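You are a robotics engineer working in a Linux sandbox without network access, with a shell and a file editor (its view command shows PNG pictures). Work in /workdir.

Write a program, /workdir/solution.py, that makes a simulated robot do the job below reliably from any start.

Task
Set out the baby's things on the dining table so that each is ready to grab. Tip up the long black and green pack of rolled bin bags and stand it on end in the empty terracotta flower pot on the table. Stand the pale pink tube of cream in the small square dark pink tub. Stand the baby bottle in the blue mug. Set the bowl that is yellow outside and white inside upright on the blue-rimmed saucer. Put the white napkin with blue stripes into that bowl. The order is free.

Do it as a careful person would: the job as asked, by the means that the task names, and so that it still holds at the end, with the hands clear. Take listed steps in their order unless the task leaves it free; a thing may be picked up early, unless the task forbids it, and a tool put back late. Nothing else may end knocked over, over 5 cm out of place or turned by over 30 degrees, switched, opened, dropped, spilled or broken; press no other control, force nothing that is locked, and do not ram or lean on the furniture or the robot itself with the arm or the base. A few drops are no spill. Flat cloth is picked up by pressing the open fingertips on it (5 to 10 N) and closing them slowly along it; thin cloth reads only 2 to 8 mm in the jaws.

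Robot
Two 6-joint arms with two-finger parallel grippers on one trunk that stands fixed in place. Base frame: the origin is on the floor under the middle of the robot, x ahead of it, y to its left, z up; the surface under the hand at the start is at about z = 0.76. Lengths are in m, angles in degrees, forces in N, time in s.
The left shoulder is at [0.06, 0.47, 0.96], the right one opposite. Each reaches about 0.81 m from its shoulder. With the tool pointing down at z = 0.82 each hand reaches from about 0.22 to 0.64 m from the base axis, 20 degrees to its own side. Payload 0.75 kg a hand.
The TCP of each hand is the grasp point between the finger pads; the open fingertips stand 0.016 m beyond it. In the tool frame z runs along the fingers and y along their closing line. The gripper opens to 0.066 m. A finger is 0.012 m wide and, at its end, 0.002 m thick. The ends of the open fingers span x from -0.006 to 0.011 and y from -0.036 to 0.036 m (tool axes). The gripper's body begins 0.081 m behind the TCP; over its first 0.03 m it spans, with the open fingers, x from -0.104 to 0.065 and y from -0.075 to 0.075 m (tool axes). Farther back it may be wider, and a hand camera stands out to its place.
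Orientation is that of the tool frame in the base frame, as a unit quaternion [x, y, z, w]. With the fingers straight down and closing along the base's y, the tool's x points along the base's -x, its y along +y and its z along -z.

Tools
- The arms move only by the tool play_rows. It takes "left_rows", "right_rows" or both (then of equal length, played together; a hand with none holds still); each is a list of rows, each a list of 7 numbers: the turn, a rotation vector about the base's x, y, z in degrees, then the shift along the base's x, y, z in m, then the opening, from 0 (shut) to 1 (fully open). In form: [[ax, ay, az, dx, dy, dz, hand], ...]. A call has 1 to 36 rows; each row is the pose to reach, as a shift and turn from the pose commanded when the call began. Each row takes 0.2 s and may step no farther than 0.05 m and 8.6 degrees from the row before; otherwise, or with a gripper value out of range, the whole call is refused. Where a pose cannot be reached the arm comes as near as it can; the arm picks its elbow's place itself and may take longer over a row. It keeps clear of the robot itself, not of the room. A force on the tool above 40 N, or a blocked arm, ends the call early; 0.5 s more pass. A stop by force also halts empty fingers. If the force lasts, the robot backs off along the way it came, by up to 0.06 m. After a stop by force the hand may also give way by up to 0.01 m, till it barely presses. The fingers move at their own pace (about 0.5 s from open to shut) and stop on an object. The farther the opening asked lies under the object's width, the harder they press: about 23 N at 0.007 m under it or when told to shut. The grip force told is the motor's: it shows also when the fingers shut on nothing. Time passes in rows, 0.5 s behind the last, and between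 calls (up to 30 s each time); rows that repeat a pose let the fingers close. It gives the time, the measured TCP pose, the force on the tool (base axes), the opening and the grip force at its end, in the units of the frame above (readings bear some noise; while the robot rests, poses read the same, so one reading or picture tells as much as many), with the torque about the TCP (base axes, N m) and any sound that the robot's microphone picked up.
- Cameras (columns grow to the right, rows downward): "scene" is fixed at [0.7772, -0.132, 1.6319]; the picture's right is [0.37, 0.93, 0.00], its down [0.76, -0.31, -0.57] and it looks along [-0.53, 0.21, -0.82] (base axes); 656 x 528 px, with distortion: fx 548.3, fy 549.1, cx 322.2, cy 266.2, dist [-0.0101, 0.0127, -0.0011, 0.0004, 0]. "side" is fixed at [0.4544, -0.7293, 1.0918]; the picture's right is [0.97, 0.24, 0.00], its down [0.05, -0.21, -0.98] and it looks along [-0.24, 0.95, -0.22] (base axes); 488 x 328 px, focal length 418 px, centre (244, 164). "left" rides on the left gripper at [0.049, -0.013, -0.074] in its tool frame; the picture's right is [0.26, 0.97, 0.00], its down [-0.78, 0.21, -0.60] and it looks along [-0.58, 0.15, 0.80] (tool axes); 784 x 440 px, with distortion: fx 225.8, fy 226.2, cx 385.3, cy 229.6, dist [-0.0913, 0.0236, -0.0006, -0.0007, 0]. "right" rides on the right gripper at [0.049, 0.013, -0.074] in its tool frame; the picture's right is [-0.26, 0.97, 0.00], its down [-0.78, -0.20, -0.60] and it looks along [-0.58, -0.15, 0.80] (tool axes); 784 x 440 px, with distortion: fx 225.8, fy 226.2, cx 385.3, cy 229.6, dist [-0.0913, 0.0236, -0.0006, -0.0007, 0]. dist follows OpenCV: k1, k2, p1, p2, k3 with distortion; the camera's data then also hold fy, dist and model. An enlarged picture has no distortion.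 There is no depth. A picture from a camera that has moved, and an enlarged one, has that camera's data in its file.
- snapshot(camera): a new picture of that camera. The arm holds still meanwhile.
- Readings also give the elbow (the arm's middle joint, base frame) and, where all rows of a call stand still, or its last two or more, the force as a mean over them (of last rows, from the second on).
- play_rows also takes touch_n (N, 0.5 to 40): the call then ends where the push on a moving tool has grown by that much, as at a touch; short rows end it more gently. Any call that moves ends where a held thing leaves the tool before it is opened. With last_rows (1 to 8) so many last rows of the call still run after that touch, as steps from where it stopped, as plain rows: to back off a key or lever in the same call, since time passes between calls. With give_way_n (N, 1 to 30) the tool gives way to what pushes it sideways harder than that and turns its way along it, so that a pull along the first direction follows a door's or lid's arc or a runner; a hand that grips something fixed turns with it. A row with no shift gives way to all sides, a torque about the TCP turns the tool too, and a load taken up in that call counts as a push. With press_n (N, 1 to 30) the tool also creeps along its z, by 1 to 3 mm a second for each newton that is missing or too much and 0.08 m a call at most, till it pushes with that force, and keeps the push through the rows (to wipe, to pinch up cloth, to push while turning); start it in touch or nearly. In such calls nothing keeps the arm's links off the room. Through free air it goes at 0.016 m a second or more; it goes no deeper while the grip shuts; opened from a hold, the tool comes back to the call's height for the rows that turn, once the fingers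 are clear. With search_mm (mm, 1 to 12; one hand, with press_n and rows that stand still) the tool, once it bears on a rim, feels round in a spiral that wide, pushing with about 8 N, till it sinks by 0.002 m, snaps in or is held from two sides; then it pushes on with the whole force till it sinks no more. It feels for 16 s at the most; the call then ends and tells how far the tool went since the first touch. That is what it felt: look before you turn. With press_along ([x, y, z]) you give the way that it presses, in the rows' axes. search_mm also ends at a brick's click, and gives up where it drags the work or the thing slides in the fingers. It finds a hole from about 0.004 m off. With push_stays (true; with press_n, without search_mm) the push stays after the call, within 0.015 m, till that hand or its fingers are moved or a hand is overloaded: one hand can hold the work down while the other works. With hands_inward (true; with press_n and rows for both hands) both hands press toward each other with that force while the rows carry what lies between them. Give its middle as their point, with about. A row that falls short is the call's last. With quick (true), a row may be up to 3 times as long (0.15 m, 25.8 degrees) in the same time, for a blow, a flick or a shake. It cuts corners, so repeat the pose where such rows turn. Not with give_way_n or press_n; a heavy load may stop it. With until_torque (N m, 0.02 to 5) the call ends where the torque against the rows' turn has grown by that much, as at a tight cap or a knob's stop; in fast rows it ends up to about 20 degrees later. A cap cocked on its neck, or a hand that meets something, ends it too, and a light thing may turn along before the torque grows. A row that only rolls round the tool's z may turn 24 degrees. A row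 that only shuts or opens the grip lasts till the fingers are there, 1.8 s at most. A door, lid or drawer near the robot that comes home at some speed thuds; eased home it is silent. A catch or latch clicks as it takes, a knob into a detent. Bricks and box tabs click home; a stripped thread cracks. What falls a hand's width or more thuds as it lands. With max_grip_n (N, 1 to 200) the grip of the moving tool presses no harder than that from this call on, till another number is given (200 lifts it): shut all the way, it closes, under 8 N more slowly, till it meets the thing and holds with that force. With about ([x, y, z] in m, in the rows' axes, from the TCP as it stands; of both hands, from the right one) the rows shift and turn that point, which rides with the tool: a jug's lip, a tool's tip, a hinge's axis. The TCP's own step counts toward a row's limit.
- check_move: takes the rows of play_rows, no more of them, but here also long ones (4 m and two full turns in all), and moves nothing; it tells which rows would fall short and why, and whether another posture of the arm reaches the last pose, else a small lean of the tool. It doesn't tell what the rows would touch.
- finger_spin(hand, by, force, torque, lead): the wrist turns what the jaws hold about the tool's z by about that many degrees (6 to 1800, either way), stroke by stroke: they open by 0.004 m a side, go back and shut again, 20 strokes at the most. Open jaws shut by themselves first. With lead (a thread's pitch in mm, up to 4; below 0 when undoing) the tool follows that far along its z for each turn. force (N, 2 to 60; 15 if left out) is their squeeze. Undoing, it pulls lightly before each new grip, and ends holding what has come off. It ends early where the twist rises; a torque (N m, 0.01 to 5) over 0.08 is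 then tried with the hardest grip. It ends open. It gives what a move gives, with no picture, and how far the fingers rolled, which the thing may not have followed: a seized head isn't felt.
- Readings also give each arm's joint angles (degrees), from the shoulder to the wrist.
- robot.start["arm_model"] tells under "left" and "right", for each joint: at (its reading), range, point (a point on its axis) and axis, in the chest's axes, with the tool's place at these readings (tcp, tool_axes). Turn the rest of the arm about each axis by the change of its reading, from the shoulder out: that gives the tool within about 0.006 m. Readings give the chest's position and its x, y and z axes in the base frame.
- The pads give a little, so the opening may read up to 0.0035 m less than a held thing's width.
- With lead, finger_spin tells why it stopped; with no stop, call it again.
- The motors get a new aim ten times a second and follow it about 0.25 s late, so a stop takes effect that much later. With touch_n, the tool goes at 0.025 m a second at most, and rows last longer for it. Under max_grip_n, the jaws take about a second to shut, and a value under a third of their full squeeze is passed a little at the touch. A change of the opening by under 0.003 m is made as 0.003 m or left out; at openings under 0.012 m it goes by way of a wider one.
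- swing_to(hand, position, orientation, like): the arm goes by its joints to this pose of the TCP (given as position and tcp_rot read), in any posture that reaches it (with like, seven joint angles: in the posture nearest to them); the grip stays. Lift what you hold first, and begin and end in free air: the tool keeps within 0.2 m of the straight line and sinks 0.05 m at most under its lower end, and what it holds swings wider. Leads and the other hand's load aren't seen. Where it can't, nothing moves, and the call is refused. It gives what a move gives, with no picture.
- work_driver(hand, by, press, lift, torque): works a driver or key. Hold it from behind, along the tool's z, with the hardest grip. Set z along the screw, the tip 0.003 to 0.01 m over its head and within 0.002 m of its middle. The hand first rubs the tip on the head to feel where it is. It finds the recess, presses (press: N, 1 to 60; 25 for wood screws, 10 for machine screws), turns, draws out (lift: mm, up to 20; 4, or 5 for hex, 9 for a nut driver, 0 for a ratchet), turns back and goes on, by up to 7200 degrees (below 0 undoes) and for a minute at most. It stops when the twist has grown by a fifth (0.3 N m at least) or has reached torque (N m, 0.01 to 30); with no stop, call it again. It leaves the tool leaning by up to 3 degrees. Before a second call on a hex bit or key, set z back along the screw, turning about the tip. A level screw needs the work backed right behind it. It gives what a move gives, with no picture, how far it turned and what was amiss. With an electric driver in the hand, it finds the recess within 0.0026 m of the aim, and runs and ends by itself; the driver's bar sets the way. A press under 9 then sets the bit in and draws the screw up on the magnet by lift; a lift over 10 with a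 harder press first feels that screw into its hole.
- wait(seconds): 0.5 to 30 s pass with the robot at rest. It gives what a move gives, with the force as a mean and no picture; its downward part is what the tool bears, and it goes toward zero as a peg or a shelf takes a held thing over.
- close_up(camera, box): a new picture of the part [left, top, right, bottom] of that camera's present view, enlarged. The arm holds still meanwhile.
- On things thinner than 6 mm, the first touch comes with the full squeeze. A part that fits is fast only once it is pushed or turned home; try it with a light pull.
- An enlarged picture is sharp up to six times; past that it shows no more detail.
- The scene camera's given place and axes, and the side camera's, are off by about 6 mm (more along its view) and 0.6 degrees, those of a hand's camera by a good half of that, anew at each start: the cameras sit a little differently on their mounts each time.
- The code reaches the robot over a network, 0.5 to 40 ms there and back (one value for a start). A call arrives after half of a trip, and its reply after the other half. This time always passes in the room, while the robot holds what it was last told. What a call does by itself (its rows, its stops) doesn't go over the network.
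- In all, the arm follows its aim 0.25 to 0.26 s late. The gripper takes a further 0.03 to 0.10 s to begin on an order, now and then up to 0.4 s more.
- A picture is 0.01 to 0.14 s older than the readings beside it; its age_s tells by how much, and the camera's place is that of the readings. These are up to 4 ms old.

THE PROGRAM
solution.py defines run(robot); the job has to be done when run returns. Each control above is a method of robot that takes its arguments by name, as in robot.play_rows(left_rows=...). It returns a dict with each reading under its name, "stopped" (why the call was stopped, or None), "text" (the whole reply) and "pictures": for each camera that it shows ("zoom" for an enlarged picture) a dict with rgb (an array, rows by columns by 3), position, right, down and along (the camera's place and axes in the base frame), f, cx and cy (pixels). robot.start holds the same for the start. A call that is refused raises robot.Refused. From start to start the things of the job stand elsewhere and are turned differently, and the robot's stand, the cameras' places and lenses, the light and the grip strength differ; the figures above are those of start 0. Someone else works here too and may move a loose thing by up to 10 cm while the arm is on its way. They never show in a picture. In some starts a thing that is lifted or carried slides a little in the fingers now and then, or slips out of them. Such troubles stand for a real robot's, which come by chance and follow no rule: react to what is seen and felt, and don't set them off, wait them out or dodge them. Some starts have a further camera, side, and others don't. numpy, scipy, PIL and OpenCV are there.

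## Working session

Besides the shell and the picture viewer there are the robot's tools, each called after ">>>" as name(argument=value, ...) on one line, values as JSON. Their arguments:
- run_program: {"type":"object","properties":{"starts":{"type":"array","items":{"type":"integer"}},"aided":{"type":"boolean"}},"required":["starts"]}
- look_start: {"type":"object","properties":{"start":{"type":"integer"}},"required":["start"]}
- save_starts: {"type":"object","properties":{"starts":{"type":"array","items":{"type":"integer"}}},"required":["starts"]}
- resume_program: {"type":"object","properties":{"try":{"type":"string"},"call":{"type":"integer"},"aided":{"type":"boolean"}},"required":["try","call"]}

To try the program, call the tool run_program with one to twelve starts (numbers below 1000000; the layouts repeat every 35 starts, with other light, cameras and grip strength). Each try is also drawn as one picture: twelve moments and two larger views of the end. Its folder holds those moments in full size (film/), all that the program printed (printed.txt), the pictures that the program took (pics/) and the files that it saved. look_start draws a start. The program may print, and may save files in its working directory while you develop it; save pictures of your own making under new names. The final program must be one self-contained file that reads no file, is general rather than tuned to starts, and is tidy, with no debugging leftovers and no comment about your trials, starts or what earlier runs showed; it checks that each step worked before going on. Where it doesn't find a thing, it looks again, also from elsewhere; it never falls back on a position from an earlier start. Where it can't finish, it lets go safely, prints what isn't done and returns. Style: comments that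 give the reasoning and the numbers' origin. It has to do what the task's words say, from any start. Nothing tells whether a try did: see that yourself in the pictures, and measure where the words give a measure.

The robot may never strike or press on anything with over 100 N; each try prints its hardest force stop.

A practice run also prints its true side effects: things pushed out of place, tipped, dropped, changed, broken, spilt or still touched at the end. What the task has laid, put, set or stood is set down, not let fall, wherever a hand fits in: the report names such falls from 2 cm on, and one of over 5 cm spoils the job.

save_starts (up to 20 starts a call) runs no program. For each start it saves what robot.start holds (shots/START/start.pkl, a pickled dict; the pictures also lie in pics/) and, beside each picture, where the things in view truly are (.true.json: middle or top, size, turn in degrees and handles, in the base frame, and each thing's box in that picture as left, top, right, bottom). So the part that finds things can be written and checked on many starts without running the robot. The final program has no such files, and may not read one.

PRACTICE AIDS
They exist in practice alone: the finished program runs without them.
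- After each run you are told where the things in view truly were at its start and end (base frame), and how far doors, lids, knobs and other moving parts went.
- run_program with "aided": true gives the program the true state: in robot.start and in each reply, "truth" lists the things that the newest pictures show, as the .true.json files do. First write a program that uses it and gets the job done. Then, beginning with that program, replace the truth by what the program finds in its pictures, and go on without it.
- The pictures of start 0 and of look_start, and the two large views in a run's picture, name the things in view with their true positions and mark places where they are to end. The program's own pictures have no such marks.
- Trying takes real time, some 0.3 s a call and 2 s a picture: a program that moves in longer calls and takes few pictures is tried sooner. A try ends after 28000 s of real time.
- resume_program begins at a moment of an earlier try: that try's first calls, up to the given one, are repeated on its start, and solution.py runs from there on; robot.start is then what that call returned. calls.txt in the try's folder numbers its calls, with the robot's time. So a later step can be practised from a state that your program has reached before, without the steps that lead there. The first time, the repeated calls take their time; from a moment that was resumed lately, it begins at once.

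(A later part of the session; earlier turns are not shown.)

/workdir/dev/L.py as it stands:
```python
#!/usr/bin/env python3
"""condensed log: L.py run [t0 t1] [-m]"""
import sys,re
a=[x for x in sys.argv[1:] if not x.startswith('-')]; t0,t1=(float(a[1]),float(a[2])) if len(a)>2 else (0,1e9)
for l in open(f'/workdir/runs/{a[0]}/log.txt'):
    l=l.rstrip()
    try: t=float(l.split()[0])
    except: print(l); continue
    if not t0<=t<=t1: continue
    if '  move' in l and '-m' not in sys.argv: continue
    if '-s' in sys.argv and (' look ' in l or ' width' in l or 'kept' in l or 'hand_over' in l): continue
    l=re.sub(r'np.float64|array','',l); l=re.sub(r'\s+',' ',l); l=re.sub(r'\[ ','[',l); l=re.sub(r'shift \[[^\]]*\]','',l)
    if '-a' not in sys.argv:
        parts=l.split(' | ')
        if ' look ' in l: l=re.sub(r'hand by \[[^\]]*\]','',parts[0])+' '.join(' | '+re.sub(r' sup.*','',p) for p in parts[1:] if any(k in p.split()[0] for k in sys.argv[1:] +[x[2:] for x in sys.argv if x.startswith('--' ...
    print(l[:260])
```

>>> run_program(starts=[73,40,41,42,44,45,46,48,50,51,52,53], aided=true)

```text
start 73: the program ran to its end; ended at 270 s after 215 calls; force stops 0; side effects: none; picture: runs/017_start73/film.png
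truly, at the start (base frame, m): roll of bin bags middle [0.279, 0.11, 0.786], turned -90.0 degrees; flower pot top [0.391, 0.092, 0.767], turned 171.0 degrees; hand cream tube middle [0.308, -0.083, 0.815], turned -109.0 degrees; pink caddy top [0.393, -0.047, 0.764], turned 168.0 degrees; baby bottle middle [0.325, -0.153, 0.842], turned 96.0 degrees; tea mug top [0.435, -0.195, 0.765], turned 13.0 degrees; breakfast bowl middle [0.599, 0.048, 0.793], turned 2.0 degrees; saucer middle [0.32, 0.3, 0.769], turned -90.0 degrees; napkin middle [0.481, 0.371, 0.762], its own corners [[0.397, 0.42, 0.76], [0.397, 0.42, 0.761], [0.396, 0.419, 0.761], [0.397, 0.42, 0.761]], 28% lying open; sponge caddy middle [0.393, -0.047, 0.792], turned 168.0 degrees; flower pot middle [0.391, 0.092, 0.814], turned 171.0 degrees; tea mug middle [0.449, -0.192, 0.805], turned 13.0 degrees; tissue middle [0.425, 0.495, 0.837], its own corners [[0.336, 0.538, 0.828], [0.346, 0.431, 0.837], [0.514, 0.453, 0.828], [0.505, 0.558, 0.836]], 84% lying open
truly, at the end (base frame, m): roll of bin bags middle [0.413, 0.099, 0.861], turned -166.0 degrees; flower pot top [0.391, 0.093, 0.767], turned 169.0 degrees; hand cream tube middle [0.394, -0.048, 0.819], turned -72.0 degrees; baby bottle middle [0.435, -0.196, 0.854], turned 83.0 degrees; tea mug top [0.434, -0.195, 0.765], turned 13.0 degrees; breakfast bowl middle [0.324, 0.299, 0.8], turned -118.0 degrees; saucer middle [0.32, 0.3, 0.769], turned -90.0 degrees; napkin middle [0.319, 0.315, 0.791], its own corners [[0.362, 0.322, 0.792], [0.328, 0.344, 0.793], [0.335, 0.358, 0.838], [0.345, 0.356, 0.837]], 10% lying open; charm magnet middle [0.27, 0.644, 1.023], turned 0.0 degrees; charm magnet middle [0.325, 0.644, 1.042], turned 0.0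 degrees; tissue middle [0.425, 0.495, 0.837], its own corners [[0.336, 0.538, 0.828], [0.346, 0.431, 0.837], [0.514, 0.453, 0.828], [0.505, 0.558, 0.836]], 84% lying open; tea mug middle [0.448, -0.192, 0.805], turned 13.0 degrees; charm magnet middle [0.39, 0.644, 1.023], turned 0.0 degrees; flower pot middle [0.391, 0.093, 0.814], turned 169.0 degrees; tea towel middle [0.288, 0.706, 1.124], its own corners [[0.189, 0.643, 1.121], [0.196, 0.643, 1.123], [0.194, 0.645, 1.123], [0.193, 0.656, 1.126]], 27% lying open; tissue box middle [0.425, 0.495, 0.794], turned -90.0 degrees
All five things are set out.

start 40: the program ran to its end; ended at 342 s after 255 calls; force stops 0; side effects: none; picture: runs/017_start40/film.png
truly, at the start (base frame, m): roll of bin bags middle [0.229, 0.11, 0.786], turned -90.0 degrees; flower pot top [0.34, 0.109, 0.767], turned -176.0 degrees; hand cream tube middle [0.239, -0.038, 0.815], turned 117.0 degrees; pink caddy top [0.338, -0.013, 0.764], turned -92.0 degrees; baby bottle middle [0.299, -0.157, 0.842], turned -176.0 degrees; tea mug top [0.402, -0.168, 0.765], turned -100.0 degrees; breakfast bowl middle [0.512, 0.034, 0.793], turned 2.0 degrees; saucer middle [0.27, 0.3, 0.769], turned -90.0 degrees; napkin middle [0.431, 0.371, 0.762], its own corners [[0.347, 0.42, 0.76], [0.347, 0.42, 0.761], [0.346, 0.419, 0.761], [0.347, 0.42, 0.761]], 28% lying open; sponge caddy middle [0.338, -0.013, 0.792], turned -92.0 degrees; flower pot middle [0.34, 0.109, 0.814], turned -176.0 degrees; tea mug middle [0.399, -0.182, 0.805], turned -100.0 degrees; tissue middle [0.375, 0.495, 0.837], its own corners [[0.286, 0.538, 0.828], [0.296, 0.431, 0.837], [0.464, 0.453, 0.828], [0.454, 0.558, 0.836]], 84% lying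 open; tissue box middle [0.375, 0.495, 0.794], turned -90.0 degrees
truly, at the end (base frame, m): roll of bin bags middle [0.36, 0.119, 0.861], turned -149.0 degrees; flower pot top [0.34, 0.108, 0.767], turned -175.0 degrees; hand cream tube middle [0.34, -0.013, 0.819], turned 99.0 degrees; pink caddy top [0.338, -0.013, 0.764], turned -92.0 degrees; baby bottle middle [0.399, -0.167, 0.854], turned 162.0 degrees; tea mug top [0.402, -0.168, 0.765], turned -100.0 degrees; breakfast bowl middle [0.27, 0.299, 0.8], turned -52.0 degrees; saucer middle [0.27, 0.3, 0.769], turned -90.0 degrees; napkin middle [0.266, 0.299, 0.792], its own corners [[0.255, 0.325, 0.777], [0.284, 0.328, 0.774], [0.282, 0.344, 0.81], [0.29, 0.342, 0.797]], 12% lying open; charm magnet middle [0.22, 0.644, 1.023], turned 0.0 degrees; charm magnet middle [0.275, 0.644, 1.042], turned 0.0 degrees; tissue middle [0.375, 0.495, 0.837], its own corners [[0.286, 0.538, 0.828], [0.296, 0.431, 0.837], [0.464, 0.453, 0.828], [0.454, 0.558, 0.836]], 84% lying open; charm magnet middle [0.34, 0.644, 1.023], turned 0.0 degrees; flower pot middle [0.34, 0.108, 0.814], turned -175.0 degrees; tissue box middle [0.375, 0.495, 0.794], turned -90.0 degrees; tea mug middle [0.399, -0.182, 0.805], turned -100.0 degrees
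All five things are set out.

start 41: the program ran to its end; ended at 278 s after 225 calls; force stops 0; side effects: none; picture: runs/017_start41/film.png
truly, at the start (base frame, m): roll of bin bags middle [0.279, 0.11, 0.786], turned -90.0 degrees; flower pot top [0.416, 0.131, 0.767], turned -87.0 degrees; hand cream tube middle [0.305, -0.034, 0.815], turned 120.0 degrees; baby bottle middle [0.287, -0.196, 0.842], turned -52.0 degrees; tea mug top [0.444, -0.201, 0.765], turned 162.0 degrees; breakfast bowl middle [0.596, 0.107, 0.793], turned 83.0 degrees; saucer middle [0.32, 0.3, 0.769], turned -90.0 degrees; napkin middle [0.481, 0.371, 0.762], its own corners [[0.397, 0.42, 0.76], [0.397, 0.42, 0.761], [0.396, 0.419, 0.761], [0.397, 0.42, 0.761]], 28% lying open; flower pot middle [0.416, 0.131, 0.814], turned -87.0 degrees; tea mug middle [0.43, -0.197, 0.805], turned 162.0 degrees; sponge caddy middle [0.477, -0.037, 0.792], turned -170.0 degrees; tissue middle [0.425, 0.495, 0.837], its own corners [[0.336, 0.538, 0.828], [0.346, 0.431, 0.837], [0.514, 0.453, 0.828], [0.504, 0.558, 0.836]], 84% lying open; tissue box middle [0.425, 0.495, 0.794], turned -90.0 degrees; pompom toy middle [0.634, 0.391, 0.79]; charm magnet middle [0.325, 0.644, 1.042], turned 0.0 degrees; charm magnet middle [0.39, 0.644, 1.023], turned 0.0 degrees
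truly, at the end (base frame, m): roll of bin bags middle [0.431, 0.113, 0.861], turned -62.0 degrees; flower pot top [0.416, 0.131, 0.767], turned -87.0 degrees; hand cream tube middle [0.479, -0.034, 0.819], turned 80.0 degrees; baby bottle middle [0.443, -0.201, 0.854], turned -42.0 degrees; tea mug top [0.444, -0.201, 0.765], turned 162.0 degrees; breakfast bowl middle [0.321, 0.301, 0.8], turned 28.0 degrees; saucer middle [0.32, 0.3, 0.769], turned -90.0 degrees; napkin middle [0.328, 0.312, 0.794], its own corners [[0.315, 0.348, 0.796], [0.297, 0.335, 0.79], [0.311, 0.354, 0.811], [0.286, 0.33, 0.824]], 9% lying open; charm magnet middle [0.27, 0.644, 1.023], turned 0.0 degrees; charm magnet middle [0.325, 0.644, 1.042], turned 0.0 degrees; tissue middle [0.425, 0.495, 0.837], its own corners [[0.336, 0.538, 0.828], [0.346, 0.431, 0.837], [0.514, 0.453, 0.828], [0.504, 0.558, 0.836]], 84% lying open; charm magnet middle [0.39, 0.644, 1.023], turned 0.0 degrees; flower pot middle [0.416, 0.131, 0.814], turned -87.0 degrees; tea mug middle [0.43, -0.197, 0.805], turned 162.0 degrees; tea towel middle [0.288, 0.706, 1.124], its own corners [[0.189, 0.643, 1.121], [0.196, 0.643, 1.123], [0.194, 0.645, 1.123], [0.193, 0.656, 1.126]], 27% lying open; tissue box middle [0.425, 0.495, 0.794], turned -90.0 degrees
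Trouble: stopped in row 6 (left hand): the held thing left the tool; the commanded pose is now the measured one
All five things are set out.

start 42: the program ran to its end; ended at 329 s after 243 calls; force stops 0; side effects: none; picture: runs/017_start42/film.png
truly, at the start (base frame, m): roll of bin bags middle [0.229, 0.11, 0.786], turned -90.0 degrees; flower pot top [0.436, 0.173, 0.767], turned 0.0 degrees; hand cream tube middle [0.272, -0.126, 0.815], turned -127.0 degrees; pink caddy top [0.333, -0.014, 0.764], turned -108.0 degrees; baby bottle middle [0.248, -0.2, 0.842], turned 5.0 degrees; tea mug top [0.435, -0.154, 0.765], turned 22.0 degrees; breakfast bowl middle [0.464, -0.006, 0.793], turned -179.0 degrees; saucer middle [0.27, 0.3, 0.769], turned -90.0 degrees; napkin middle [0.431, 0.371, 0.762], its own corners [[0.347, 0.42, 0.76], [0.347, 0.42, 0.761], [0.346, 0.419, 0.761], [0.347, 0.42, 0.761]], 28% lying open; sponge caddy middle [0.333, -0.014, 0.792], turned -108.0 degrees; tea mug middle [0.448, -0.149, 0.805], turned 22.0 degrees; flower pot middle [0.436, 0.173, 0.814], turned 0.0 degrees; tissue middle [0.375, 0.495, 0.837], its own corners [[0.286, 0.538, 0.828], [0.296, 0.431, 0.837], [0.464, 0.453, 0.828], [0.455, 0.558, 0.836]], 84% lying open
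truly, at the end (base frame, m): roll of bin bags middle [0.448, 0.192, 0.861], turned -110.0 degrees; flower pot top [0.436, 0.173, 0.767], turned 0.0 degrees; hand cream tube middle [0.335, -0.011, 0.819], turned 156.0 degrees; pink caddy top [0.333, -0.014, 0.764], turned -108.0 degrees; baby bottle middle [0.438, -0.154, 0.854], turned 22.0 degrees; tea mug top [0.435, -0.154, 0.765], turned 22.0 degrees; breakfast bowl middle [0.268, 0.298, 0.8], turned -67.0 degrees; saucer middle [0.27, 0.3, 0.769], turned -90.0 degrees; napkin middle [0.26, 0.307, 0.794], its own corners [[0.304, 0.302, 0.788], [0.248, 0.319, 0.775], [0.23, 0.3, 0.786], [0.297, 0.35, 0.833]], 12% lying open; charm magnet middle [0.22, 0.644, 1.023], turned 0.0 degrees; charm magnet middle [0.275, 0.644, 1.042], turned 0.0 degrees; tissue middle [0.375, 0.495, 0.837], its own corners [[0.286, 0.538, 0.828], [0.296, 0.431, 0.837], [0.464, 0.453, 0.828], [0.455, 0.558, 0.836]], 84% lying open; charm magnet middle [0.34, 0.644, 1.023], turned 0.0 degrees; tissue box middle [0.375, 0.495, 0.794], turned -90.0 degrees; flower pot middle [0.436, 0.173, 0.814], turned 0.0 degrees; tea towel middle [0.238, 0.706, 1.124], its own corners [[0.139, 0.643, 1.121], [0.146, 0.643, 1.123], [0.144, 0.645, 1.123], [0.143, 0.656, 1.126]], 27% lying open
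All five things are set out.

start 44: the program ran to its end; ended at 332 s after 264 calls; force stops 5, the hardest at 40 N; side effects: none; picture: runs/017_start44/film.png
truly, at the start (base frame, m): roll of bin bags middle [0.279, 0.16, 0.786], turned -90.0 degrees; flower pot top [0.502, 0.204, 0.767], turned -67.0 degrees; hand cream tube middle [0.343, 0.108, 0.815], turned -178.0 degrees; pink caddy top [0.405, 0.007, 0.764], turned -70.0 degrees; baby bottle middle [0.329, -0.112, 0.842], turned 115.0 degrees; tea mug top [0.419, -0.149, 0.765], turned 91.0 degrees; breakfast bowl middle [0.553, -0.066, 0.793], turned -6.0 degrees; saucer middle [0.314, 0.356, 0.769], turned -90.0 degrees; napkin middle [0.481, 0.421, 0.762], its own corners [[0.397, 0.47, 0.76], [0.397, 0.47, 0.761], [0.396, 0.469, 0.761], [0.397, 0.47, 0.761]], 28% lying open; tea mug middle [0.419, -0.135, 0.805], turned 91.0 degrees; sponge caddy middle [0.405, 0.007, 0.792], turned -70.0 degrees; flower pot middle [0.502, 0.204, 0.814], turned -67.0 degrees
truly, at the end (base frame, m): roll of bin bags middle [0.517, 0.187, 0.861], turned -46.0 degrees; flower pot top [0.502, 0.204, 0.767], turned -67.0 degrees; hand cream tube middle [0.411, 0.001, 0.819], turned 162.0 degrees; pink caddy top [0.405, 0.007, 0.764], turned -70.0 degrees; baby bottle middle [0.418, -0.15, 0.854], turned 117.0 degrees; tea mug top [0.418, -0.15, 0.765], turned 90.0 degrees; breakfast bowl middle [0.312, 0.351, 0.8], turned -93.0 degrees; saucer middle [0.314, 0.356, 0.769], turned -90.0 degrees; napkin middle [0.307, 0.349, 0.793], its own corners [[0.315, 0.388, 0.784], [0.319, 0.384, 0.781], [0.293, 0.308, 0.809], [0.319, 0.409, 0.825]], 11% lying open; charm magnet middle [0.27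, 0.694, 1.023], turned 0.0 degrees; charm magnet middle [0.325, 0.694, 1.042], turned 0.0 degrees; tea mug middle [0.418, -0.135, 0.805], turned 90.0 degrees; tissue middle [0.425, 0.545, 0.837], its own corners [[0.336, 0.588, 0.828], [0.346, 0.481, 0.837], [0.515, 0.503, 0.828], [0.505, 0.608, 0.836]], 84% lying open; charm magnet middle [0.39, 0.694, 1.023], turned 0.0 degrees; tissue box middle [0.425, 0.545, 0.794], turned -90.0 degrees; flower pot middle [0.502, 0.204, 0.814], turned -67.0 degrees
Trying again: stopped in row 3 (left hand): the force on the tool passed its limit at 40 N (the readings are from after the stop); the commanded pose is now the measured one
Trying again: stopped in row 4 (left hand): the force on the tool passed its limit at 40 N (the readings are from after the stop); the commanded pose is now the measured one
Trying again: stopped in row 3 (left hand): the force on the tool passed its limit at 40 N (the readings are from after the stop); the commanded pose is now the measured one
Trouble: stopped in row 5 (left hand): the force on the tool passed its limit at 40 N (the readings are from after the stop); the commanded pose is now the measured one
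Trying again: stopped in row 3 (left hand): the force on the tool passed its limit at 40 N (the readings are from after the stop); the commanded pose is now the measured one
All five things are set out.

start 45: the program ran to its end; ended at 325 s after 229 calls; force stops 0; side effects: none; picture: runs/017_start45/film.png
truly, at the start (base frame, m): roll of bin bags middle [0.229, 0.16, 0.786], turned -90.0 degrees; flower pot top [0.37, 0.16, 0.767], turned -90.0 degrees; hand cream tube middle [0.238, 0.03, 0.815], turned -178.0 degrees; pink caddy top [0.356, 0.023, 0.764], turned -136.0 degrees; baby bottle middle [0.235, -0.161, 0.842], turned -163.0 degrees; tea mug top [0.396, -0.137, 0.765], turned 175.0 degrees; breakfast bowl middle [0.564, 0.11, 0.793], turned -168.0 degrees; saucer middle [0.269, 0.376, 0.769], turned -89.0 degrees; napkin middle [0.431, 0.421, 0.762], its own corners [[0.347, 0.47, 0.76], [0.347, 0.47, 0.761], [0.346, 0.469, 0.761], [0.347, 0.47, 0.761]], 28% lying open; sponge caddy middle [0.356, 0.023, 0.792], turned -136.0 degrees; tea mug middle [0.382, -0.136, 0.805], turned 175.0 degrees; flower pot middle [0.37, 0.16, 0.814], turned -90.0 degrees; tissue middle [0.375, 0.545, 0.837], its own corners [[0.286, 0.588, 0.828], [0.296, 0.481, 0.837], [0.464, 0.503, 0.828], [0.454, 0.608, 0.836]], 84% lying open; tissue box middle [0.375, 0.545, 0.794], turned -90.0 degrees; pompom toy middle [0.584, 0.441, 0.79]
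truly, at the end (base frame, m): roll of bin bags middle [0.366, 0.182, 0.861], turned -75.0 degrees; flower pot top [0.37, 0.16, 0.767], turned -90.0 degrees; hand cream tube middle [0.357, 0.022, 0.819], turned 173.0 degrees; pink caddy top [0.356, 0.023, 0.764], turned -136.0 degrees; baby bottle middle [0.397, -0.135, 0.854], turned -175.0 degrees; tea mug top [0.396, -0.137, 0.765], turned 175.0 degrees; breakfast bowl middle [0.268, 0.375, 0.8], turned 121.0 degrees; saucer middle [0.269, 0.376, 0.769], turned -89.0 degrees; napkin middle [0.279, 0.378, 0.798], its own corners [[0.237, 0.405, 0.792], [0.24, 0.378, 0.774], [0.221, 0.359, 0.805], [0.273, 0.4, 0.78]], 11% lying open; flower pot middle [0.37, 0.16, 0.814], turned -90.0 degrees; charm magnet middle [0.22, 0.694, 1.023], turned 0.0 degrees; tissue middle [0.375, 0.545, 0.837], its own corners [[0.286, 0.588, 0.828], [0.296, 0.481, 0.837], [0.464, 0.503, 0.828], [0.454, 0.608, 0.836]], 84% lying open; tea mug middle [0.382, -0.136, 0.805], turned 175.0 degrees; charm magnet middle [0.275, 0.694, 1.042], turned 0.0 degrees; tissue box middle [0.375, 0.545, 0.794], turned -90.0 degrees; charm magnet middle [0.34, 0.694, 1.023], turned 0.0 degrees
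All five things are set out.

start 46: the program ran to its end; ended at 322 s after 215 calls; force stops 0; side effects: none; picture: runs/017_start46/film.png
truly, at the start (base frame, m): roll of bin bags middle [0.312, 0.146, 0.786], turned 86.0 degrees; flower pot top [0.42, 0.16, 0.767], turned -90.0 degrees; hand cream tube middle [0.304, -0.052, 0.815], turned 32.0 degrees; pink caddy top [0.411, 0.024, 0.764], turned 74.0 degrees; baby bottle middle [0.289, -0.167, 0.842], turned 67.0 degrees; tea mug top [0.436, -0.143, 0.765], turned 88.0 degrees; breakfast bowl middle [0.601, 0.137, 0.793], turned -97.0 degrees; saucer middle [0.305, 0.39, 0.769], turned 174.0 degrees; napkin middle [0.481, 0.421, 0.762], its own corners [[0.397, 0.47, 0.76], [0.397, 0.47, 0.761], [0.396, 0.469, 0.761], [0.397, 0.47, 0.761]], 28% lying open; tea mug middle [0.436, -0.129, 0.805], turned 88.0 degrees; sponge caddy middle [0.411, 0.024, 0.792], turned 74.0 degrees; flower pot middle [0.42, 0.16, 0.814], turned -90.0 degrees; tissue middle [0.425, 0.545, 0.837], its own corners [[0.336, 0.588, 0.828], [0.346, 0.481, 0.837], [0.515, 0.503, 0.828], [0.505, 0.608, 0.836]], 84% lying open; tissue box middle [0.425, 0.545, 0.794], turned -90.0 degrees; charm magnet middle [0.325, 0.694, 1.042], turned 0.0 degrees; charm magnet middle [0.27, 0.694, 1.023], turned 0.0 degrees
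truly, at the end (base frame, m): roll of bin bags middle [0.426, 0.146, 0.855], turned 115.0 degrees; flower pot top [0.42, 0.16, 0.767], turned -91.0 degrees; hand cream tube middle [0.412, 0.025, 0.819], turned 54.0 degrees; pink caddy top [0.411, 0.024, 0.764], turned 74.0 degrees; baby bottle middle [0.435, -0.144, 0.854], turned 48.0 degrees; tea mug top [0.436, -0.143, 0.765], turned 88.0 degrees; breakfast bowl middle [0.307, 0.391, 0.8], turned 174.0 degrees; saucer middle [0.305, 0.39, 0.769], turned 174.0 degrees; napkin middle [0.314, 0.399, 0.798], its own corners [[0.285, 0.401, 0.799], [0.293, 0.425, 0.795], [0.272, 0.439, 0.837], [0.279, 0.447, 0.844]], 13% lying open; charm magnet middle [0.27, 0.694, 1.023], turned 0.0 degrees; flower pot middle [0.42, 0.16, 0.814], turned -91.0 degrees; charm magnet middle [0.325, 0.694, 1.042], turned 0.0 degrees; tissue middle [0.425, 0.545, 0.837], its own corners [[0.336, 0.588, 0.828], [0.346, 0.481, 0.837], [0.515, 0.503, 0.828], [0.505, 0.608, 0.836]], 84% lying open; tea mug middle [0.436, -0.129, 0.805], turned 88.0 degrees; tissue box middle [0.425, 0.545, 0.794], turned -90.0 degrees; charm magnet middle [0.39, 0.694, 1.023], turned 0.0 degrees
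All five things are set out.

start 48: the program ran to its end; ended at 301 s after 213 calls; force stops 0; side effects: none; picture: runs/017_start48/film.png
truly, at the start (base frame, m): roll of bin bags middle [0.294, 0.086, 0.786], turned 85.0 degrees; flower pot top [0.42, 0.11, 0.767], turned -90.0 degrees; hand cream tube middle [0.31, -0.091, 0.815], turned -114.0 degrees; baby bottle middle [0.323, -0.178, 0.842], turned -40.0 degrees; tea mug top [0.457, -0.166, 0.765], turned 139.0 degrees; breakfast bowl middle [0.596, 0.063, 0.793], turned 173.0 degrees; saucer middle [0.32, 0.3, 0.769], turned -90.0 degrees; napkin middle [0.481, 0.371, 0.762], its own corners [[0.397, 0.42, 0.76], [0.397, 0.42, 0.761], [0.396, 0.419, 0.761], [0.397, 0.42, 0.761]], 28% lying open; tea mug middle [0.446, -0.157, 0.805], turned 139.0 degrees; sponge caddy middle [0.461, -0.02, 0.792], turned 99.0 degrees; flower pot middle [0.42, 0.11, 0.814], turned -90.0 degrees; tissue middle [0.425, 0.495, 0.837], its own corners [[0.336, 0.538, 0.828], [0.346, 0.431, 0.837], [0.514, 0.453, 0.828], [0.504, 0.558, 0.836]], 84% lying open; charm magnet middle [0.325, 0.644, 1.042], turned 0.0 degrees; charm magnet middle [0.27, 0.644, 1.023], turned 0.0 degrees; tissue box middle [0.425, 0.495, 0.794], turned -90.0 degrees; charm magnet middle [0.39, 0.644, 1.023], turned 0.0 degrees
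truly, at the end (base frame, m): roll of bin bags middle [0.437, 0.094, 0.86], turned 113.0 degrees; hand cream tube middle [0.459, -0.02, 0.819], turned -81.0 degrees; baby bottle middle [0.457, -0.165, 0.854], turned -47.0 degrees; tea mug top [0.457, -0.166, 0.765], turned 139.0 degrees; breakfast bowl middle [0.319, 0.301, 0.8], turned 113.0 degrees; saucer middle [0.32, 0.3, 0.769], turned -90.0 degrees; napkin middle [0.321, 0.306, 0.792], its own corners [[0.336, 0.332, 0.783], [0.326, 0.322, 0.774], [0.319, 0.344, 0.827], [0.313, 0.344, 0.836]], 12% lying open; charm magnet middle [0.325, 0.644, 1.042], turned 0.0 degrees; tissue middle [0.425, 0.495, 0.837], its own corners [[0.336, 0.538, 0.828], [0.346, 0.431, 0.837], [0.514, 0.453, 0.828], [0.504, 0.558, 0.836]], 84% lying open; charm magnet middle [0.39, 0.644, 1.023], turned 0.0 degrees; tissue box middle [0.425, 0.495, 0.794], turned -90.0 degrees; flower pot middle [0.42, 0.11, 0.814], turned -90.0 degrees; tea mug middle [0.446, -0.157, 0.805], turned 139.0 degrees; charm magnet middle [0.47, 0.644, 1.017], turned 0.0 degrees
All five things are set out.

start 50: the program ran to its end; ended at 335 s after 257 calls; force stops 0; side effects: none; picture: runs/017_start50/film.png
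truly, at the start (base frame, m): roll of bin bags middle [0.238, 0.146, 0.786], turned -99.0 degrees; flower pot top [0.471, 0.209, 0.767], turned 118.0 degrees; hand cream tube middle [0.245, 0.006, 0.815], turned -4.0 degrees; pink caddy top [0.398, 0.037, 0.764], turned -3.0 degrees; baby bottle middle [0.266, -0.099, 0.842], turned -14.0 degrees; tea mug top [0.402, -0.089, 0.765], turned -81.0 degrees; breakfast bowl middle [0.55, 0.038, 0.793], turned 93.0 degrees; saucer middle [0.27, 0.35, 0.769], turned -90.0 degrees; napkin middle [0.431, 0.421, 0.762], its own corners [[0.347, 0.47, 0.76], [0.347, 0.47, 0.761], [0.346, 0.469, 0.761], [0.347, 0.47, 0.761]], 28% lying open; flower pot middle [0.471, 0.209, 0.814], turned 118.0 degrees; tea mug middle [0.404, -0.103, 0.805], turned -81.0 degrees; tissue middle [0.375, 0.545, 0.837], its own corners [[0.286, 0.588, 0.828], [0.296, 0.481, 0.837], [0.465, 0.503, 0.828], [0.455, 0.608, 0.836]], 84% lying open; sponge caddy middle [0.398, 0.037, 0.792], turned -3.0 degrees; tissue box middle [0.375, 0.545, 0.794], turned -90.0 degrees; pompom toy middle [0.584, 0.441, 0.79]; charm magnet middle [0.34, 0.694, 1.023], turned 0.0 degrees
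truly, at the end (base frame, m): roll of bin bags middle [0.487, 0.225, 0.861], turned -130.0 degrees; flower pot top [0.472, 0.209, 0.767], turned 118.0 degrees; hand cream tube middle [0.398, 0.037, 0.819], turned 7.0 degrees; pink caddy top [0.398, 0.037, 0.764], turned -3.0 degrees; baby bottle middle [0.401, -0.091, 0.854], turned -50.0 degrees; tea mug top [0.401, -0.089, 0.765], turned -81.0 degrees; breakfast bowl middle [0.272, 0.348, 0.8], turned -117.0 degrees; saucer middle [0.27, 0.35, 0.769], turned -90.0 degrees; napkin middle [0.272, 0.352, 0.796], its own corners [[0.298, 0.384, 0.811], [0.287, 0.389, 0.791], [0.241, 0.413, 0.858], [0.282, 0.405, 0.828]], 14% lying open; charm magnet middle [0.22, 0.694, 1.023], turned 0.0 degrees; tissue middle [0.375, 0.545, 0.837], its own corners [[0.286, 0.588, 0.828], [0.296, 0.481, 0.837], [0.465, 0.503, 0.828], [0.455, 0.608, 0.836]], 84% lying open; charm magnet middle [0.275, 0.694, 1.042], turned 0.0 degrees; tissue box middle [0.375, 0.545, 0.794], turned -90.0 degrees; flower pot middle [0.472, 0.209, 0.814], turned 118.0 degrees; tea mug middle [0.404, -0.104, 0.805], turned -81.0 degrees; charm magnet middle [0.34, 0.694, 1.023], turned 0.0 degrees
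Trouble: stopped in row 5 (left hand): the held thing left the tool; the commanded pose is now the measured one
Trouble: stopped in row 5 (left hand): the held thing left the tool; the commanded pose is now the measured one
All five things are set out.

start 51: the program ran to its end; ended at 506 s after 355 calls; force stops 1, the hardest at 40 N; side effects: none; picture: runs/017_start51/film.png
truly, at the start (base frame, m): roll of bin bags middle [0.349, 0.106, 0.786], turned 128.0 degrees; flower pot top [0.54, 0.133, 0.767], turned -161.0 degrees; hand cream tube middle [0.355, -0.13, 0.815], turned -87.0 degrees; pink caddy top [0.388, -0.053, 0.764], turned 87.0 degrees; baby bottle middle [0.292, -0.084, 0.842], turned -110.0 degrees; tea mug top [0.42, -0.15, 0.765], turned -90.0 degrees; breakfast bowl middle [0.581, -0.054, 0.793], turned 119.0 degrees; saucer middle [0.323, 0.347, 0.769], turned -88.0 degrees; napkin middle [0.481, 0.371, 0.762], its own corners [[0.397, 0.42, 0.76], [0.397, 0.42, 0.761], [0.396, 0.419, 0.761], [0.397, 0.42, 0.761]], 28% lying open; sponge caddy middle [0.388, -0.053, 0.792], turned 87.0 degrees; tea mug middle [0.42, -0.164, 0.805], turned -90.0 degrees; flower pot middle [0.54, 0.133, 0.814], turned -161.0 degrees; tissue middle [0.425, 0.495, 0.837], its own corners [[0.336, 0.538, 0.828], [0.346, 0.431, 0.837], [0.514, 0.453, 0.828], [0.505, 0.558, 0.836]], 84% lying open; tissue box middle [0.425, 0.495, 0.794], turned -90.0 degrees
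truly, at the end (base frame, m): roll of bin bags middle [0.561, 0.123, 0.861], turned 155.0 degrees; flower pot top [0.54, 0.133, 0.767], turned -161.0 degrees; hand cream tube middle [0.388, -0.052, 0.819], turned -133.0 degrees; pink caddy top [0.388, -0.053, 0.764], turned 87.0 degrees; baby bottle middle [0.418, -0.15, 0.854], turned -136.0 degrees; tea mug top [0.42, -0.15, 0.765], turned -90.0 degrees; breakfast bowl middle [0.326, 0.344, 0.8], turned -51.0 degrees; saucer middle [0.323, 0.347, 0.769], turned -88.0 degrees; napkin middle [0.322, 0.352, 0.796], its own corners [[0.373, 0.347, 0.794], [0.339, 0.375, 0.781], [0.315, 0.399, 0.816], [0.267, 0.37, 0.845]], 12% lying open; charm magnet middle [0.27, 0.644, 1.023], turned 0.0 degrees; charm magnet middle [0.325, 0.644, 1.042], turned 0.0 degrees; tissue middle [0.425, 0.495, 0.837], its own corners [[0.336, 0.538, 0.828], [0.346, 0.431, 0.837], [0.514, 0.453, 0.828], [0.505, 0.558, 0.836]], 84% lying open; charm magnet middle [0.39, 0.644, 1.023], turned 0.0 degrees; tea mug middle [0.42, -0.165, 0.805], turned -90.0 degrees; tea towel middle [0.288, 0.706, 1.124], its own corners [[0.189, 0.643, 1.121], [0.196, 0.643, 1.123], [0.194, 0.645, 1.123], [0.193, 0.656, 1.126]], 27% lying open; tissue box middle [0.425, 0.495, 0.794], turned -90.0 degrees
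Trying again: stopped in row 5 (left hand): the force on the tool passed its limit at 40 N (the readings are from after the stop); the commanded pose is now the measured one
Trying again: the pack cannot be set down as it is held
Trying again: the pack cannot be set down as it is held
Trouble: the pack was put back, to be taken another way
Trying again: the pack cannot be set down as it is held
Trying again: the pack cannot be set down as it is held
Trying again: the pack cannot be set down as it is held
Trouble: the pack was put back, to be taken another way
Trouble: the napkin is not in the fingers
All five things are set out.

start 52: the program ran to its end; ended at 350 s after 259 calls; force stops 3, the hardest at 40 N; side effects: none; picture: runs/017_start52/film.png
truly, at the start (base frame, m): roll of bin bags middle [0.229, 0.11, 0.786], turned -90.0 degrees; flower pot top [0.37, 0.11, 0.767], turned -90.0 degrees; hand cream tube middle [0.281, -0.105, 0.815], turned -17.0 degrees; pink caddy top [0.307, -0.036, 0.764], turned 91.0 degrees; baby bottle middle [0.254, -0.207, 0.842], turned 116.0 degrees; tea mug top [0.465, -0.123, 0.765], turned -65.0 degrees; breakfast bowl middle [0.511, 0.017, 0.793], turned -89.0 degrees; saucer middle [0.27, 0.3, 0.769], turned -90.0 degrees; napkin middle [0.431, 0.371, 0.762], its own corners [[0.347, 0.42, 0.76], [0.347, 0.42, 0.761], [0.346, 0.419, 0.761], [0.347, 0.42, 0.761]], 28% lying open; sponge caddy middle [0.307, -0.036, 0.792], turned 91.0 degrees; flower pot middle [0.37, 0.11, 0.814], turned -90.0 degrees; tea mug middle [0.471, -0.136, 0.805], turned -65.0 degrees
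truly, at the end (base frame, m): roll of bin bags middle [0.387, 0.124, 0.861], turned -142.0 degrees; hand cream tube middle [0.307, -0.035, 0.819], turned 41.0 degrees; pink caddy top [0.307, -0.036, 0.764], turned 91.0 degrees; baby bottle middle [0.465, -0.124, 0.854], turned 96.0 degrees; tea mug top [0.465, -0.123, 0.765], turned -65.0 degrees; breakfast bowl middle [0.27, 0.299, 0.8], turned -160.0 degrees; saucer middle [0.27, 0.3, 0.769], turned -90.0 degrees; napkin middle [0.272, 0.298, 0.79], its own corners [[0.32, 0.317, 0.8], [0.319, 0.318, 0.801], [0.31, 0.318, 0.8], [0.294, 0.351, 0.826]], 11% lying open; charm magnet middle [0.22, 0.644, 1.023], turned 0.0 degrees; charm magnet middle [0.275, 0.644, 1.042], turned 0.0 degrees; tissue middle [0.375, 0.495, 0.837], its own corners [[0.286, 0.538, 0.828], [0.296, 0.431, 0.837], [0.464, 0.453, 0.828], [0.454, 0.558, 0.836]], 84% lying open; charm magnet middle [0.34, 0.644, 1.023], turned 0.0 degrees; tissue box middle [0.375, 0.495, 0.794], turned -90.0 degrees; flower pot middle [0.37, 0.11, 0.814], turned -90.0 degrees; tea towel middle [0.238, 0.706, 1.124], its own corners [[0.139, 0.643, 1.121], [0.146, 0.643, 1.123], [0.144, 0.645, 1.123], [0.143, 0.656, 1.126]], 27% lying open; charm magnet middle [0.42, 0.644, 1.017], turned 0.0 degrees
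Trying again: stopped in row 12 (left hand): the force on the tool passed its limit at 40 N (the readings are from after the stop); the commanded pose is now the measured one
Trying again: stopped in row 7 (left hand): the force on the tool passed its limit at 40 N (the readings are from after the stop); the commanded pose is now the measured one
Trying again: stopped in row 7 (left hand): the force on the tool passed its limit at 40 N (the readings are from after the stop); the commanded pose is now the measured one
Trouble: the bowl was put back, to be taken another way
All five things are set out.

start 53: the program ran to its end; ended at 461 s after 349 calls; force stops 0; side effects: none; picture: runs/017_start53/film.png
truly, at the start (base frame, m): roll of bin bags middle [0.229, 0.11, 0.786], turned -90.0 degrees; flower pot top [0.348, 0.131, 0.767], turned -77.0 degrees; hand cream tube middle [0.317, -0.134, 0.815], turned 13.0 degrees; pink caddy top [0.371, -0.024, 0.764], turned 102.0 degrees; baby bottle middle [0.243, -0.116, 0.842], turned 106.0 degrees; tea mug top [0.507, -0.142, 0.765], turned 62.0 degrees; breakfast bowl middle [0.572, 0.136, 0.793], turned 90.0 degrees; saucer middle [0.253, 0.29, 0.769], turned -86.0 degrees; napkin middle [0.431, 0.371, 0.762], its own corners [[0.347, 0.42, 0.76], [0.347, 0.42, 0.761], [0.346, 0.419, 0.761], [0.347, 0.42, 0.761]], 28% lying open; sponge caddy middle [0.371, -0.024, 0.792], turned 102.0 degrees; tissue middle [0.375, 0.495, 0.837], its own corners [[0.286, 0.538, 0.828], [0.296, 0.431, 0.837], [0.464, 0.453, 0.828], [0.455, 0.558, 0.836]], 84% lying open; tea mug middle [0.514, -0.129, 0.805], turned 62.0 degrees; pompom toy middle [0.584, 0.391, 0.79]; tissue box middle [0.375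, 0.495, 0.794], turned -90.0 degrees; charm magnet middle [0.42, 0.644, 1.017], turned 0.0 degrees; charm magnet middle [0.51, 0.644, 1.076], turned 0.0 degrees
truly, at the end (base frame, m): roll of bin bags middle [0.332, 0.118, 0.86], turned 43.0 degrees; hand cream tube middle [0.372, -0.024, 0.819], turned 16.0 degrees; pink caddy top [0.371, -0.025, 0.764], turned 103.0 degrees; baby bottle middle [0.509, -0.142, 0.854], turned 74.0 degrees; tea mug top [0.507, -0.142, 0.765], turned 62.0 degrees; breakfast bowl middle [0.254, 0.29, 0.8], turned 34.0 degrees; saucer middle [0.253, 0.29, 0.769], turned -86.0 degrees; napkin middle [0.25, 0.285, 0.793], its own corners [[0.273, 0.31, 0.774], [0.267, 0.319, 0.774], [0.275, 0.309, 0.774], [0.285, 0.337, 0.819]], 12% lying open; charm magnet middle [0.22, 0.644, 1.023], turned 0.0 degrees; charm magnet middle [0.275, 0.644, 1.042], turned 0.0 degrees; tissue middle [0.375, 0.495, 0.837], its own corners [[0.286, 0.538, 0.828], [0.296, 0.431, 0.837], [0.464, 0.453, 0.828], [0.455, 0.558, 0.836]], 84% lying open; flower pot middle [0.349, 0.131, 0.814], turned -74.0 degrees; charm magnet middle [0.34, 0.644, 1.023], turned 0.0 degrees; tissue box middle [0.375, 0.495, 0.794], turned -90.0 degrees; tea towel middle [0.238, 0.706, 1.124], its own corners [[0.139, 0.643, 1.121], [0.146, 0.643, 1.123], [0.144, 0.645, 1.123], [0.143, 0.656, 1.126]], 27% lying open; charm magnet middle [0.42, 0.644, 1.017], turned 0.0 degrees
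Trouble: stopped in row 10 (left hand): the held thing left the tool; the commanded pose is now the measured one
Trouble: stopped in row 4 (left hand): the held thing left the tool; the commanded pose is now the measured one
All five things are set out.
```

```bash
cd /workdir; for r in 017_start44 017_start52 017_start51; do echo == $r; dev/L.py $r -s | grep -v "press\|PRINT Try" | cut -c1-300; done
```

```text
== 017_start44
 8.1 #7 survey pot 0.85 tub 0.71 tissue box 0.61 mug 0.64 tube 0.78 bottle 0.81 saucer 0.69 bowl 0.78 pack 0.65
 8.1 #7 PLAN tube left cost 5.0 (([50. , -0.5, -86.6]), ([0., 0., 92.]), ([-50. , 0. , -86.6]), (0.056))
 53.0 #47 PLAN bottle right cost 3.0 (([-0., -0., -100.]), ([0., 0., 124.]), ([0., 0., -100.]), (0.066))
 79.3 #68 route cost 74.8
100.0 #89 PLAN pack left cost 3.8 (([0. , -0.3, -100. ]), ([0., 0., 143.]), ([-70.7, 0. , -70.7]), (0.066))
152.3 #133 PLAN bowl left cost 7.4 (([44.8, -31.8, -83.6]), ([10.6, 60.1, 56. ]), ([45.1, -32.2, -83.2]), (0.036))
175.9 #153 REPLY t: 175.9 | left_position: [0.56, -0.0065, 0.8382] | left_tcp_rot: [0.067, 0.958, -0.139, 0.243] | left_wrist_force: [4.5, -5.2, 3.1] | left_moment: [0.31, 0.27, 0.04] | left_gripper_width: 0.0058 | left_grasp_force: 30.7 | left_joint angles: [
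180.6 #158 REPLY t: 180.6 | left_position: [0.5507, 0.0051, 0.8461] | left_tcp_rot: [0.068, 0.969, -0.108, 0.212] | left_wrist_force: [-19.5, 20.1, -3.3] | left_moment: [0.11, -0.03, 0.0] | left_gripper_width: 0.0058 | left_grasp_force: 30.2 | left_joint angle
185.0 #163 REPLY t: 185.0 | left_position: [0.5498, 0.0071, 0.8774] | left_tcp_rot: [0.069, 0.97, -0.102, 0.208] | left_wrist_force: [4.8, -5.3, 2.4] | left_moment: [0.32, 0.27, 0.09] | left_gripper_width: 0.0058 | left_grasp_force: 30.0 | left_joint angles: [
187.7 #164 REPLY t: 187.7 | left_position: [0.5514, 0.014, 0.847] | left_tcp_rot: [0.07, 0.969, -0.106, 0.214] | left_wrist_force: [-3.1, 4.0, 0.2] | left_moment: [0.18, 0.17, 0.05] | left_gripper_width: 0.0058 | left_grasp_force: 30.0 | left_joint angles: [44
187.7 #164 PRINT Trouble: stopped in row 5 (left hand): the force on the tool passed its limit at 40 N (the readings are from after the stop); the commanded pose is now the measured one
200.4 #172 seek bowl found [533.3 -39.3 792.8]
200.4 #175 PLAN bowl left cost 5.2 (([21.6, -21.2, -95.3]), ([-20.9, 57.3, 56. ]), ([21.6, -21.2, -95.3]), (0.036))
215.2 #188 seek bowl 0.09 0.1s ->0.72 by [1.5 -43.8 -0. ] tilt 0
217.7 #189 PLAN bowl left cost 11.4 (([51.5, -52.2, -68. ]), ([30.5, 52.8, 56. ]), ([51.5, -52.2, -68. ]), (0.036))
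239.7 #210 REPLY t: 239.7 | left_position: [0.5678, -0.0373, 0.8198] | left_tcp_rot: [0.21, 0.903, -0.196, 0.318] | left_wrist_force: [-18.9, 17.8, 0.7] | left_moment: [0.43, 0.07, -0.03] | left_gripper_width: 0.0036 | left_grasp_force: 30.2 | left_joint angle
323.5 #256 BOWL share 0.267 out 0.2 cm2 [-0.2 -0.1 0. ] table 0 [[0.362, 0.366, 0.802], [0.319, 0.409, 0.825], [0.253, 0.329, 0.837], [0.328, 0.302, 0.803]]
331.5 #264 PRINT All five things are set out.
331.5 #264 END real 917 s {'play_rows': (116, 634), 'snapshotscene': (49, 66), 'snapshotside': (49, 30), 'snapshotleft': (39, 45), 'snapshotright': (11, 13)}
== 017_start52
 7.4 #6 seek tub 0.42 0.6s ->0.59 by [0.5 2.9 -0. ] tilt 0
 7.4 #6 survey pot 0.88 tub 0.59 tissue box 0.55 mug 0.66 tube 0.80 bottle 0.70 saucer 0.78 bowl 0.85 pack 0.69
 7.4 #6 PLAN tube right cost 7.7 (([-18.4, -46.5, -86.6]), ([0., 0., 92.]), ([0. , 50. , -86.6]), (0.066))
 50.6 #45 PLAN bottle right cost 3.4 (([6.5, 11.3, -99.1]), ([0., 0., 124.]), ([6.5, 11.3, -99.1]), (0.066))
 90.1 #81 PLAN pack left cost 260.9 (([-25. , 25.2, -93.5]), ([0., 0., 143.]), ([-48.3, 12.9, -86.6]), (0.066))
132.1 #104 PLAN pack left cost 8.1 (([-8.3, -26.7, -96. ]), ([0., 0., 143.]), ([-70.4, -6.2, -70.7]), (0.066))
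182.4 #144 PLAN bowl left cost 3.6 (([3.1, -29.8, -95.4]), ([20.9, 57.3, 56. ]), ([2.9, -30.1, -95.3]), (0.036))
206.8 #164 REPLY t: 206.8 | left_position: [0.4937, 0.0658, 0.9787] | left_tcp_rot: [0.178, 0.977, -0.114, 0.039] | left_wrist_force: [-28.4, 22.8, -11.8] | left_moment: [-0.13, -0.3, -0.02] | left_gripper_width: 0.0035 | left_grasp_force: 29.7 | left_joint an
208.8 #168 route cost 88.4
212.2 #169 REPLY t: 212.2 | left_position: [0.481, 0.0709, 0.9886] | left_tcp_rot: [0.195, 0.975, -0.104, 0.026] | left_wrist_force: [-27.2, 21.8, -12.6] | left_moment: [0.11, -0.21, 0.04] | left_gripper_width: 0.0035 | left_grasp_force: 29.8 | left_joint angl
213.9 #173 route cost 91.1
217.8 #174 REPLY t: 217.8 | left_position: [0.4669, 0.0724, 1.0005] | left_tcp_rot: [0.213, 0.972, -0.095, 0.015] | left_wrist_force: [-25.7, 23.3, -13.7] | left_moment: [-0.18, -0.23, 0.01] | left_gripper_width: 0.0035 | left_grasp_force: 30.0 | left_joint an
226.5 #178 PRINT Trouble: the bowl was put back, to be taken another way
239.0 #186 seek bowl found [526. 57.1 792.7]
239.0 #189 PLAN bowl left cost 2.7 (([0. , -27.6, -96.1]), ([0., 61., 56.]), ([0. , -27.6, -96.1]), (0.036))
340.5 #251 BOWL share 0.210 out 0.0 cm2 [0. 0. 0.] table 0 [[0.294, 0.351, 0.826], [0.233, 0.336, 0.802], [0.228, 0.271, 0.798], [0.311, 0.272, 0.797]]
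349.4 #259 PRINT All five things are set out.
349.4 #259 END real 1036 s {'play_rows': (117, 715), 'snapshotscene': (47, 65), 'snapshotside': (47, 30), 'snapshotleft': (30, 36), 'snapshotright': (18, 23)}
== 017_start51
 7.0 #6 survey pot 0.83 tub 0.79 tissue box 0.53 mug 0.56 tube 0.69 bottle 0.76 saucer 0.74 bowl 0.72 pack 0.62
 7.0 #6 PLAN tube right cost 14.5 (([-49.9, -2.7, -86.6]), ([0., 0., 92.]), ([0. , 50. , -86.6]), (0.066))
 31.7 #26 route cost 124.9
 53.8 #47 PLAN bottle right cost 3.1 (([-0., 0., -100.]), ([0., 0., 124.]), ([0., 0., -100.]), (0.066))
 93.7 #86 PLAN pack left cost 4.0 (([8. , -10.2, -99.2]), ([0., 0., 143.]), ([-70.7, 0. , -70.7]), (0.066))
138.8 #120 REPLY t: 138.8 | left_position: [0.5817, 0.126, 0.9926] | left_tcp_rot: [0.976, -0.106, 0.19, 0.015] | left_wrist_force: [-27.9, 21.0, -12.1] | left_moment: [-0.24, -0.21, -0.04] | left_gripper_width: 0.0466 | left_grasp_force: 19.4 | left_joint ang
145.8 #130 route cost 176.1
166.6 #137 PRINT Trouble: the pack was put back, to be taken another way
176.9 #144 seek pack found [346.4 114.7 785.8]
176.9 #147 PLAN bowl left cost 11.5 (([31.9, -56.3, -76.2]), ([-60.1, -10.6, 56. ]), ([32.1, -56.2, -76.3]), (0.036))
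234.0 #187 PLAN pack left cost 8.0 (([8. , -9.9, -99.2]), ([0., 0., 143.]), ([-70.7, 0. , -70.7]), (0.066))
263.6 #211 seek pack 0.27 0.4s ->0.46 by [-2.8 7.2 -5.1] tilt 22
282.8 #226 route cost 89.4
303.5 #233 PRINT Trouble: the pack was put back, to be taken another way
313.7 #240 seek pack found [346.8 112.3 785.7]
313.7 #243 PLAN pack left cost 8.2 (([-8.4, 10.3, -99.1]), ([0., 0., 143.]), ([-70.7, 0. , -70.7]), (0.066))
420.6 #307 PRINT Trouble: the napkin is not in the fingers
441.2 #322 BOWL share 0.000 out 0.0 cm2 [0. 0. 0.] table 4165 [[0.595, 0.419, 0.771], [0.42, 0.426, 0.76], [0.417, 0.316, 0.761], [0.591, 0.31, 0.77]]
498.3 #347 BOWL share 0.264 out 0.0 cm2 [0. 0. 0.] table 0 [[0.373, 0.347, 0.794], [0.315, 0.399, 0.816], [0.269, 0.339, 0.82], [0.34, 0.291, 0.811]]
505.0 #355 PRINT All five things are set out.
505.0 #355 END real 1481 s {'play_rows': (168, 1096), 'snapshotscene': (62, 83), 'snapshotside': (62, 38), 'snapshotleft': (42, 45), 'snapshotright': (21, 25)}
```

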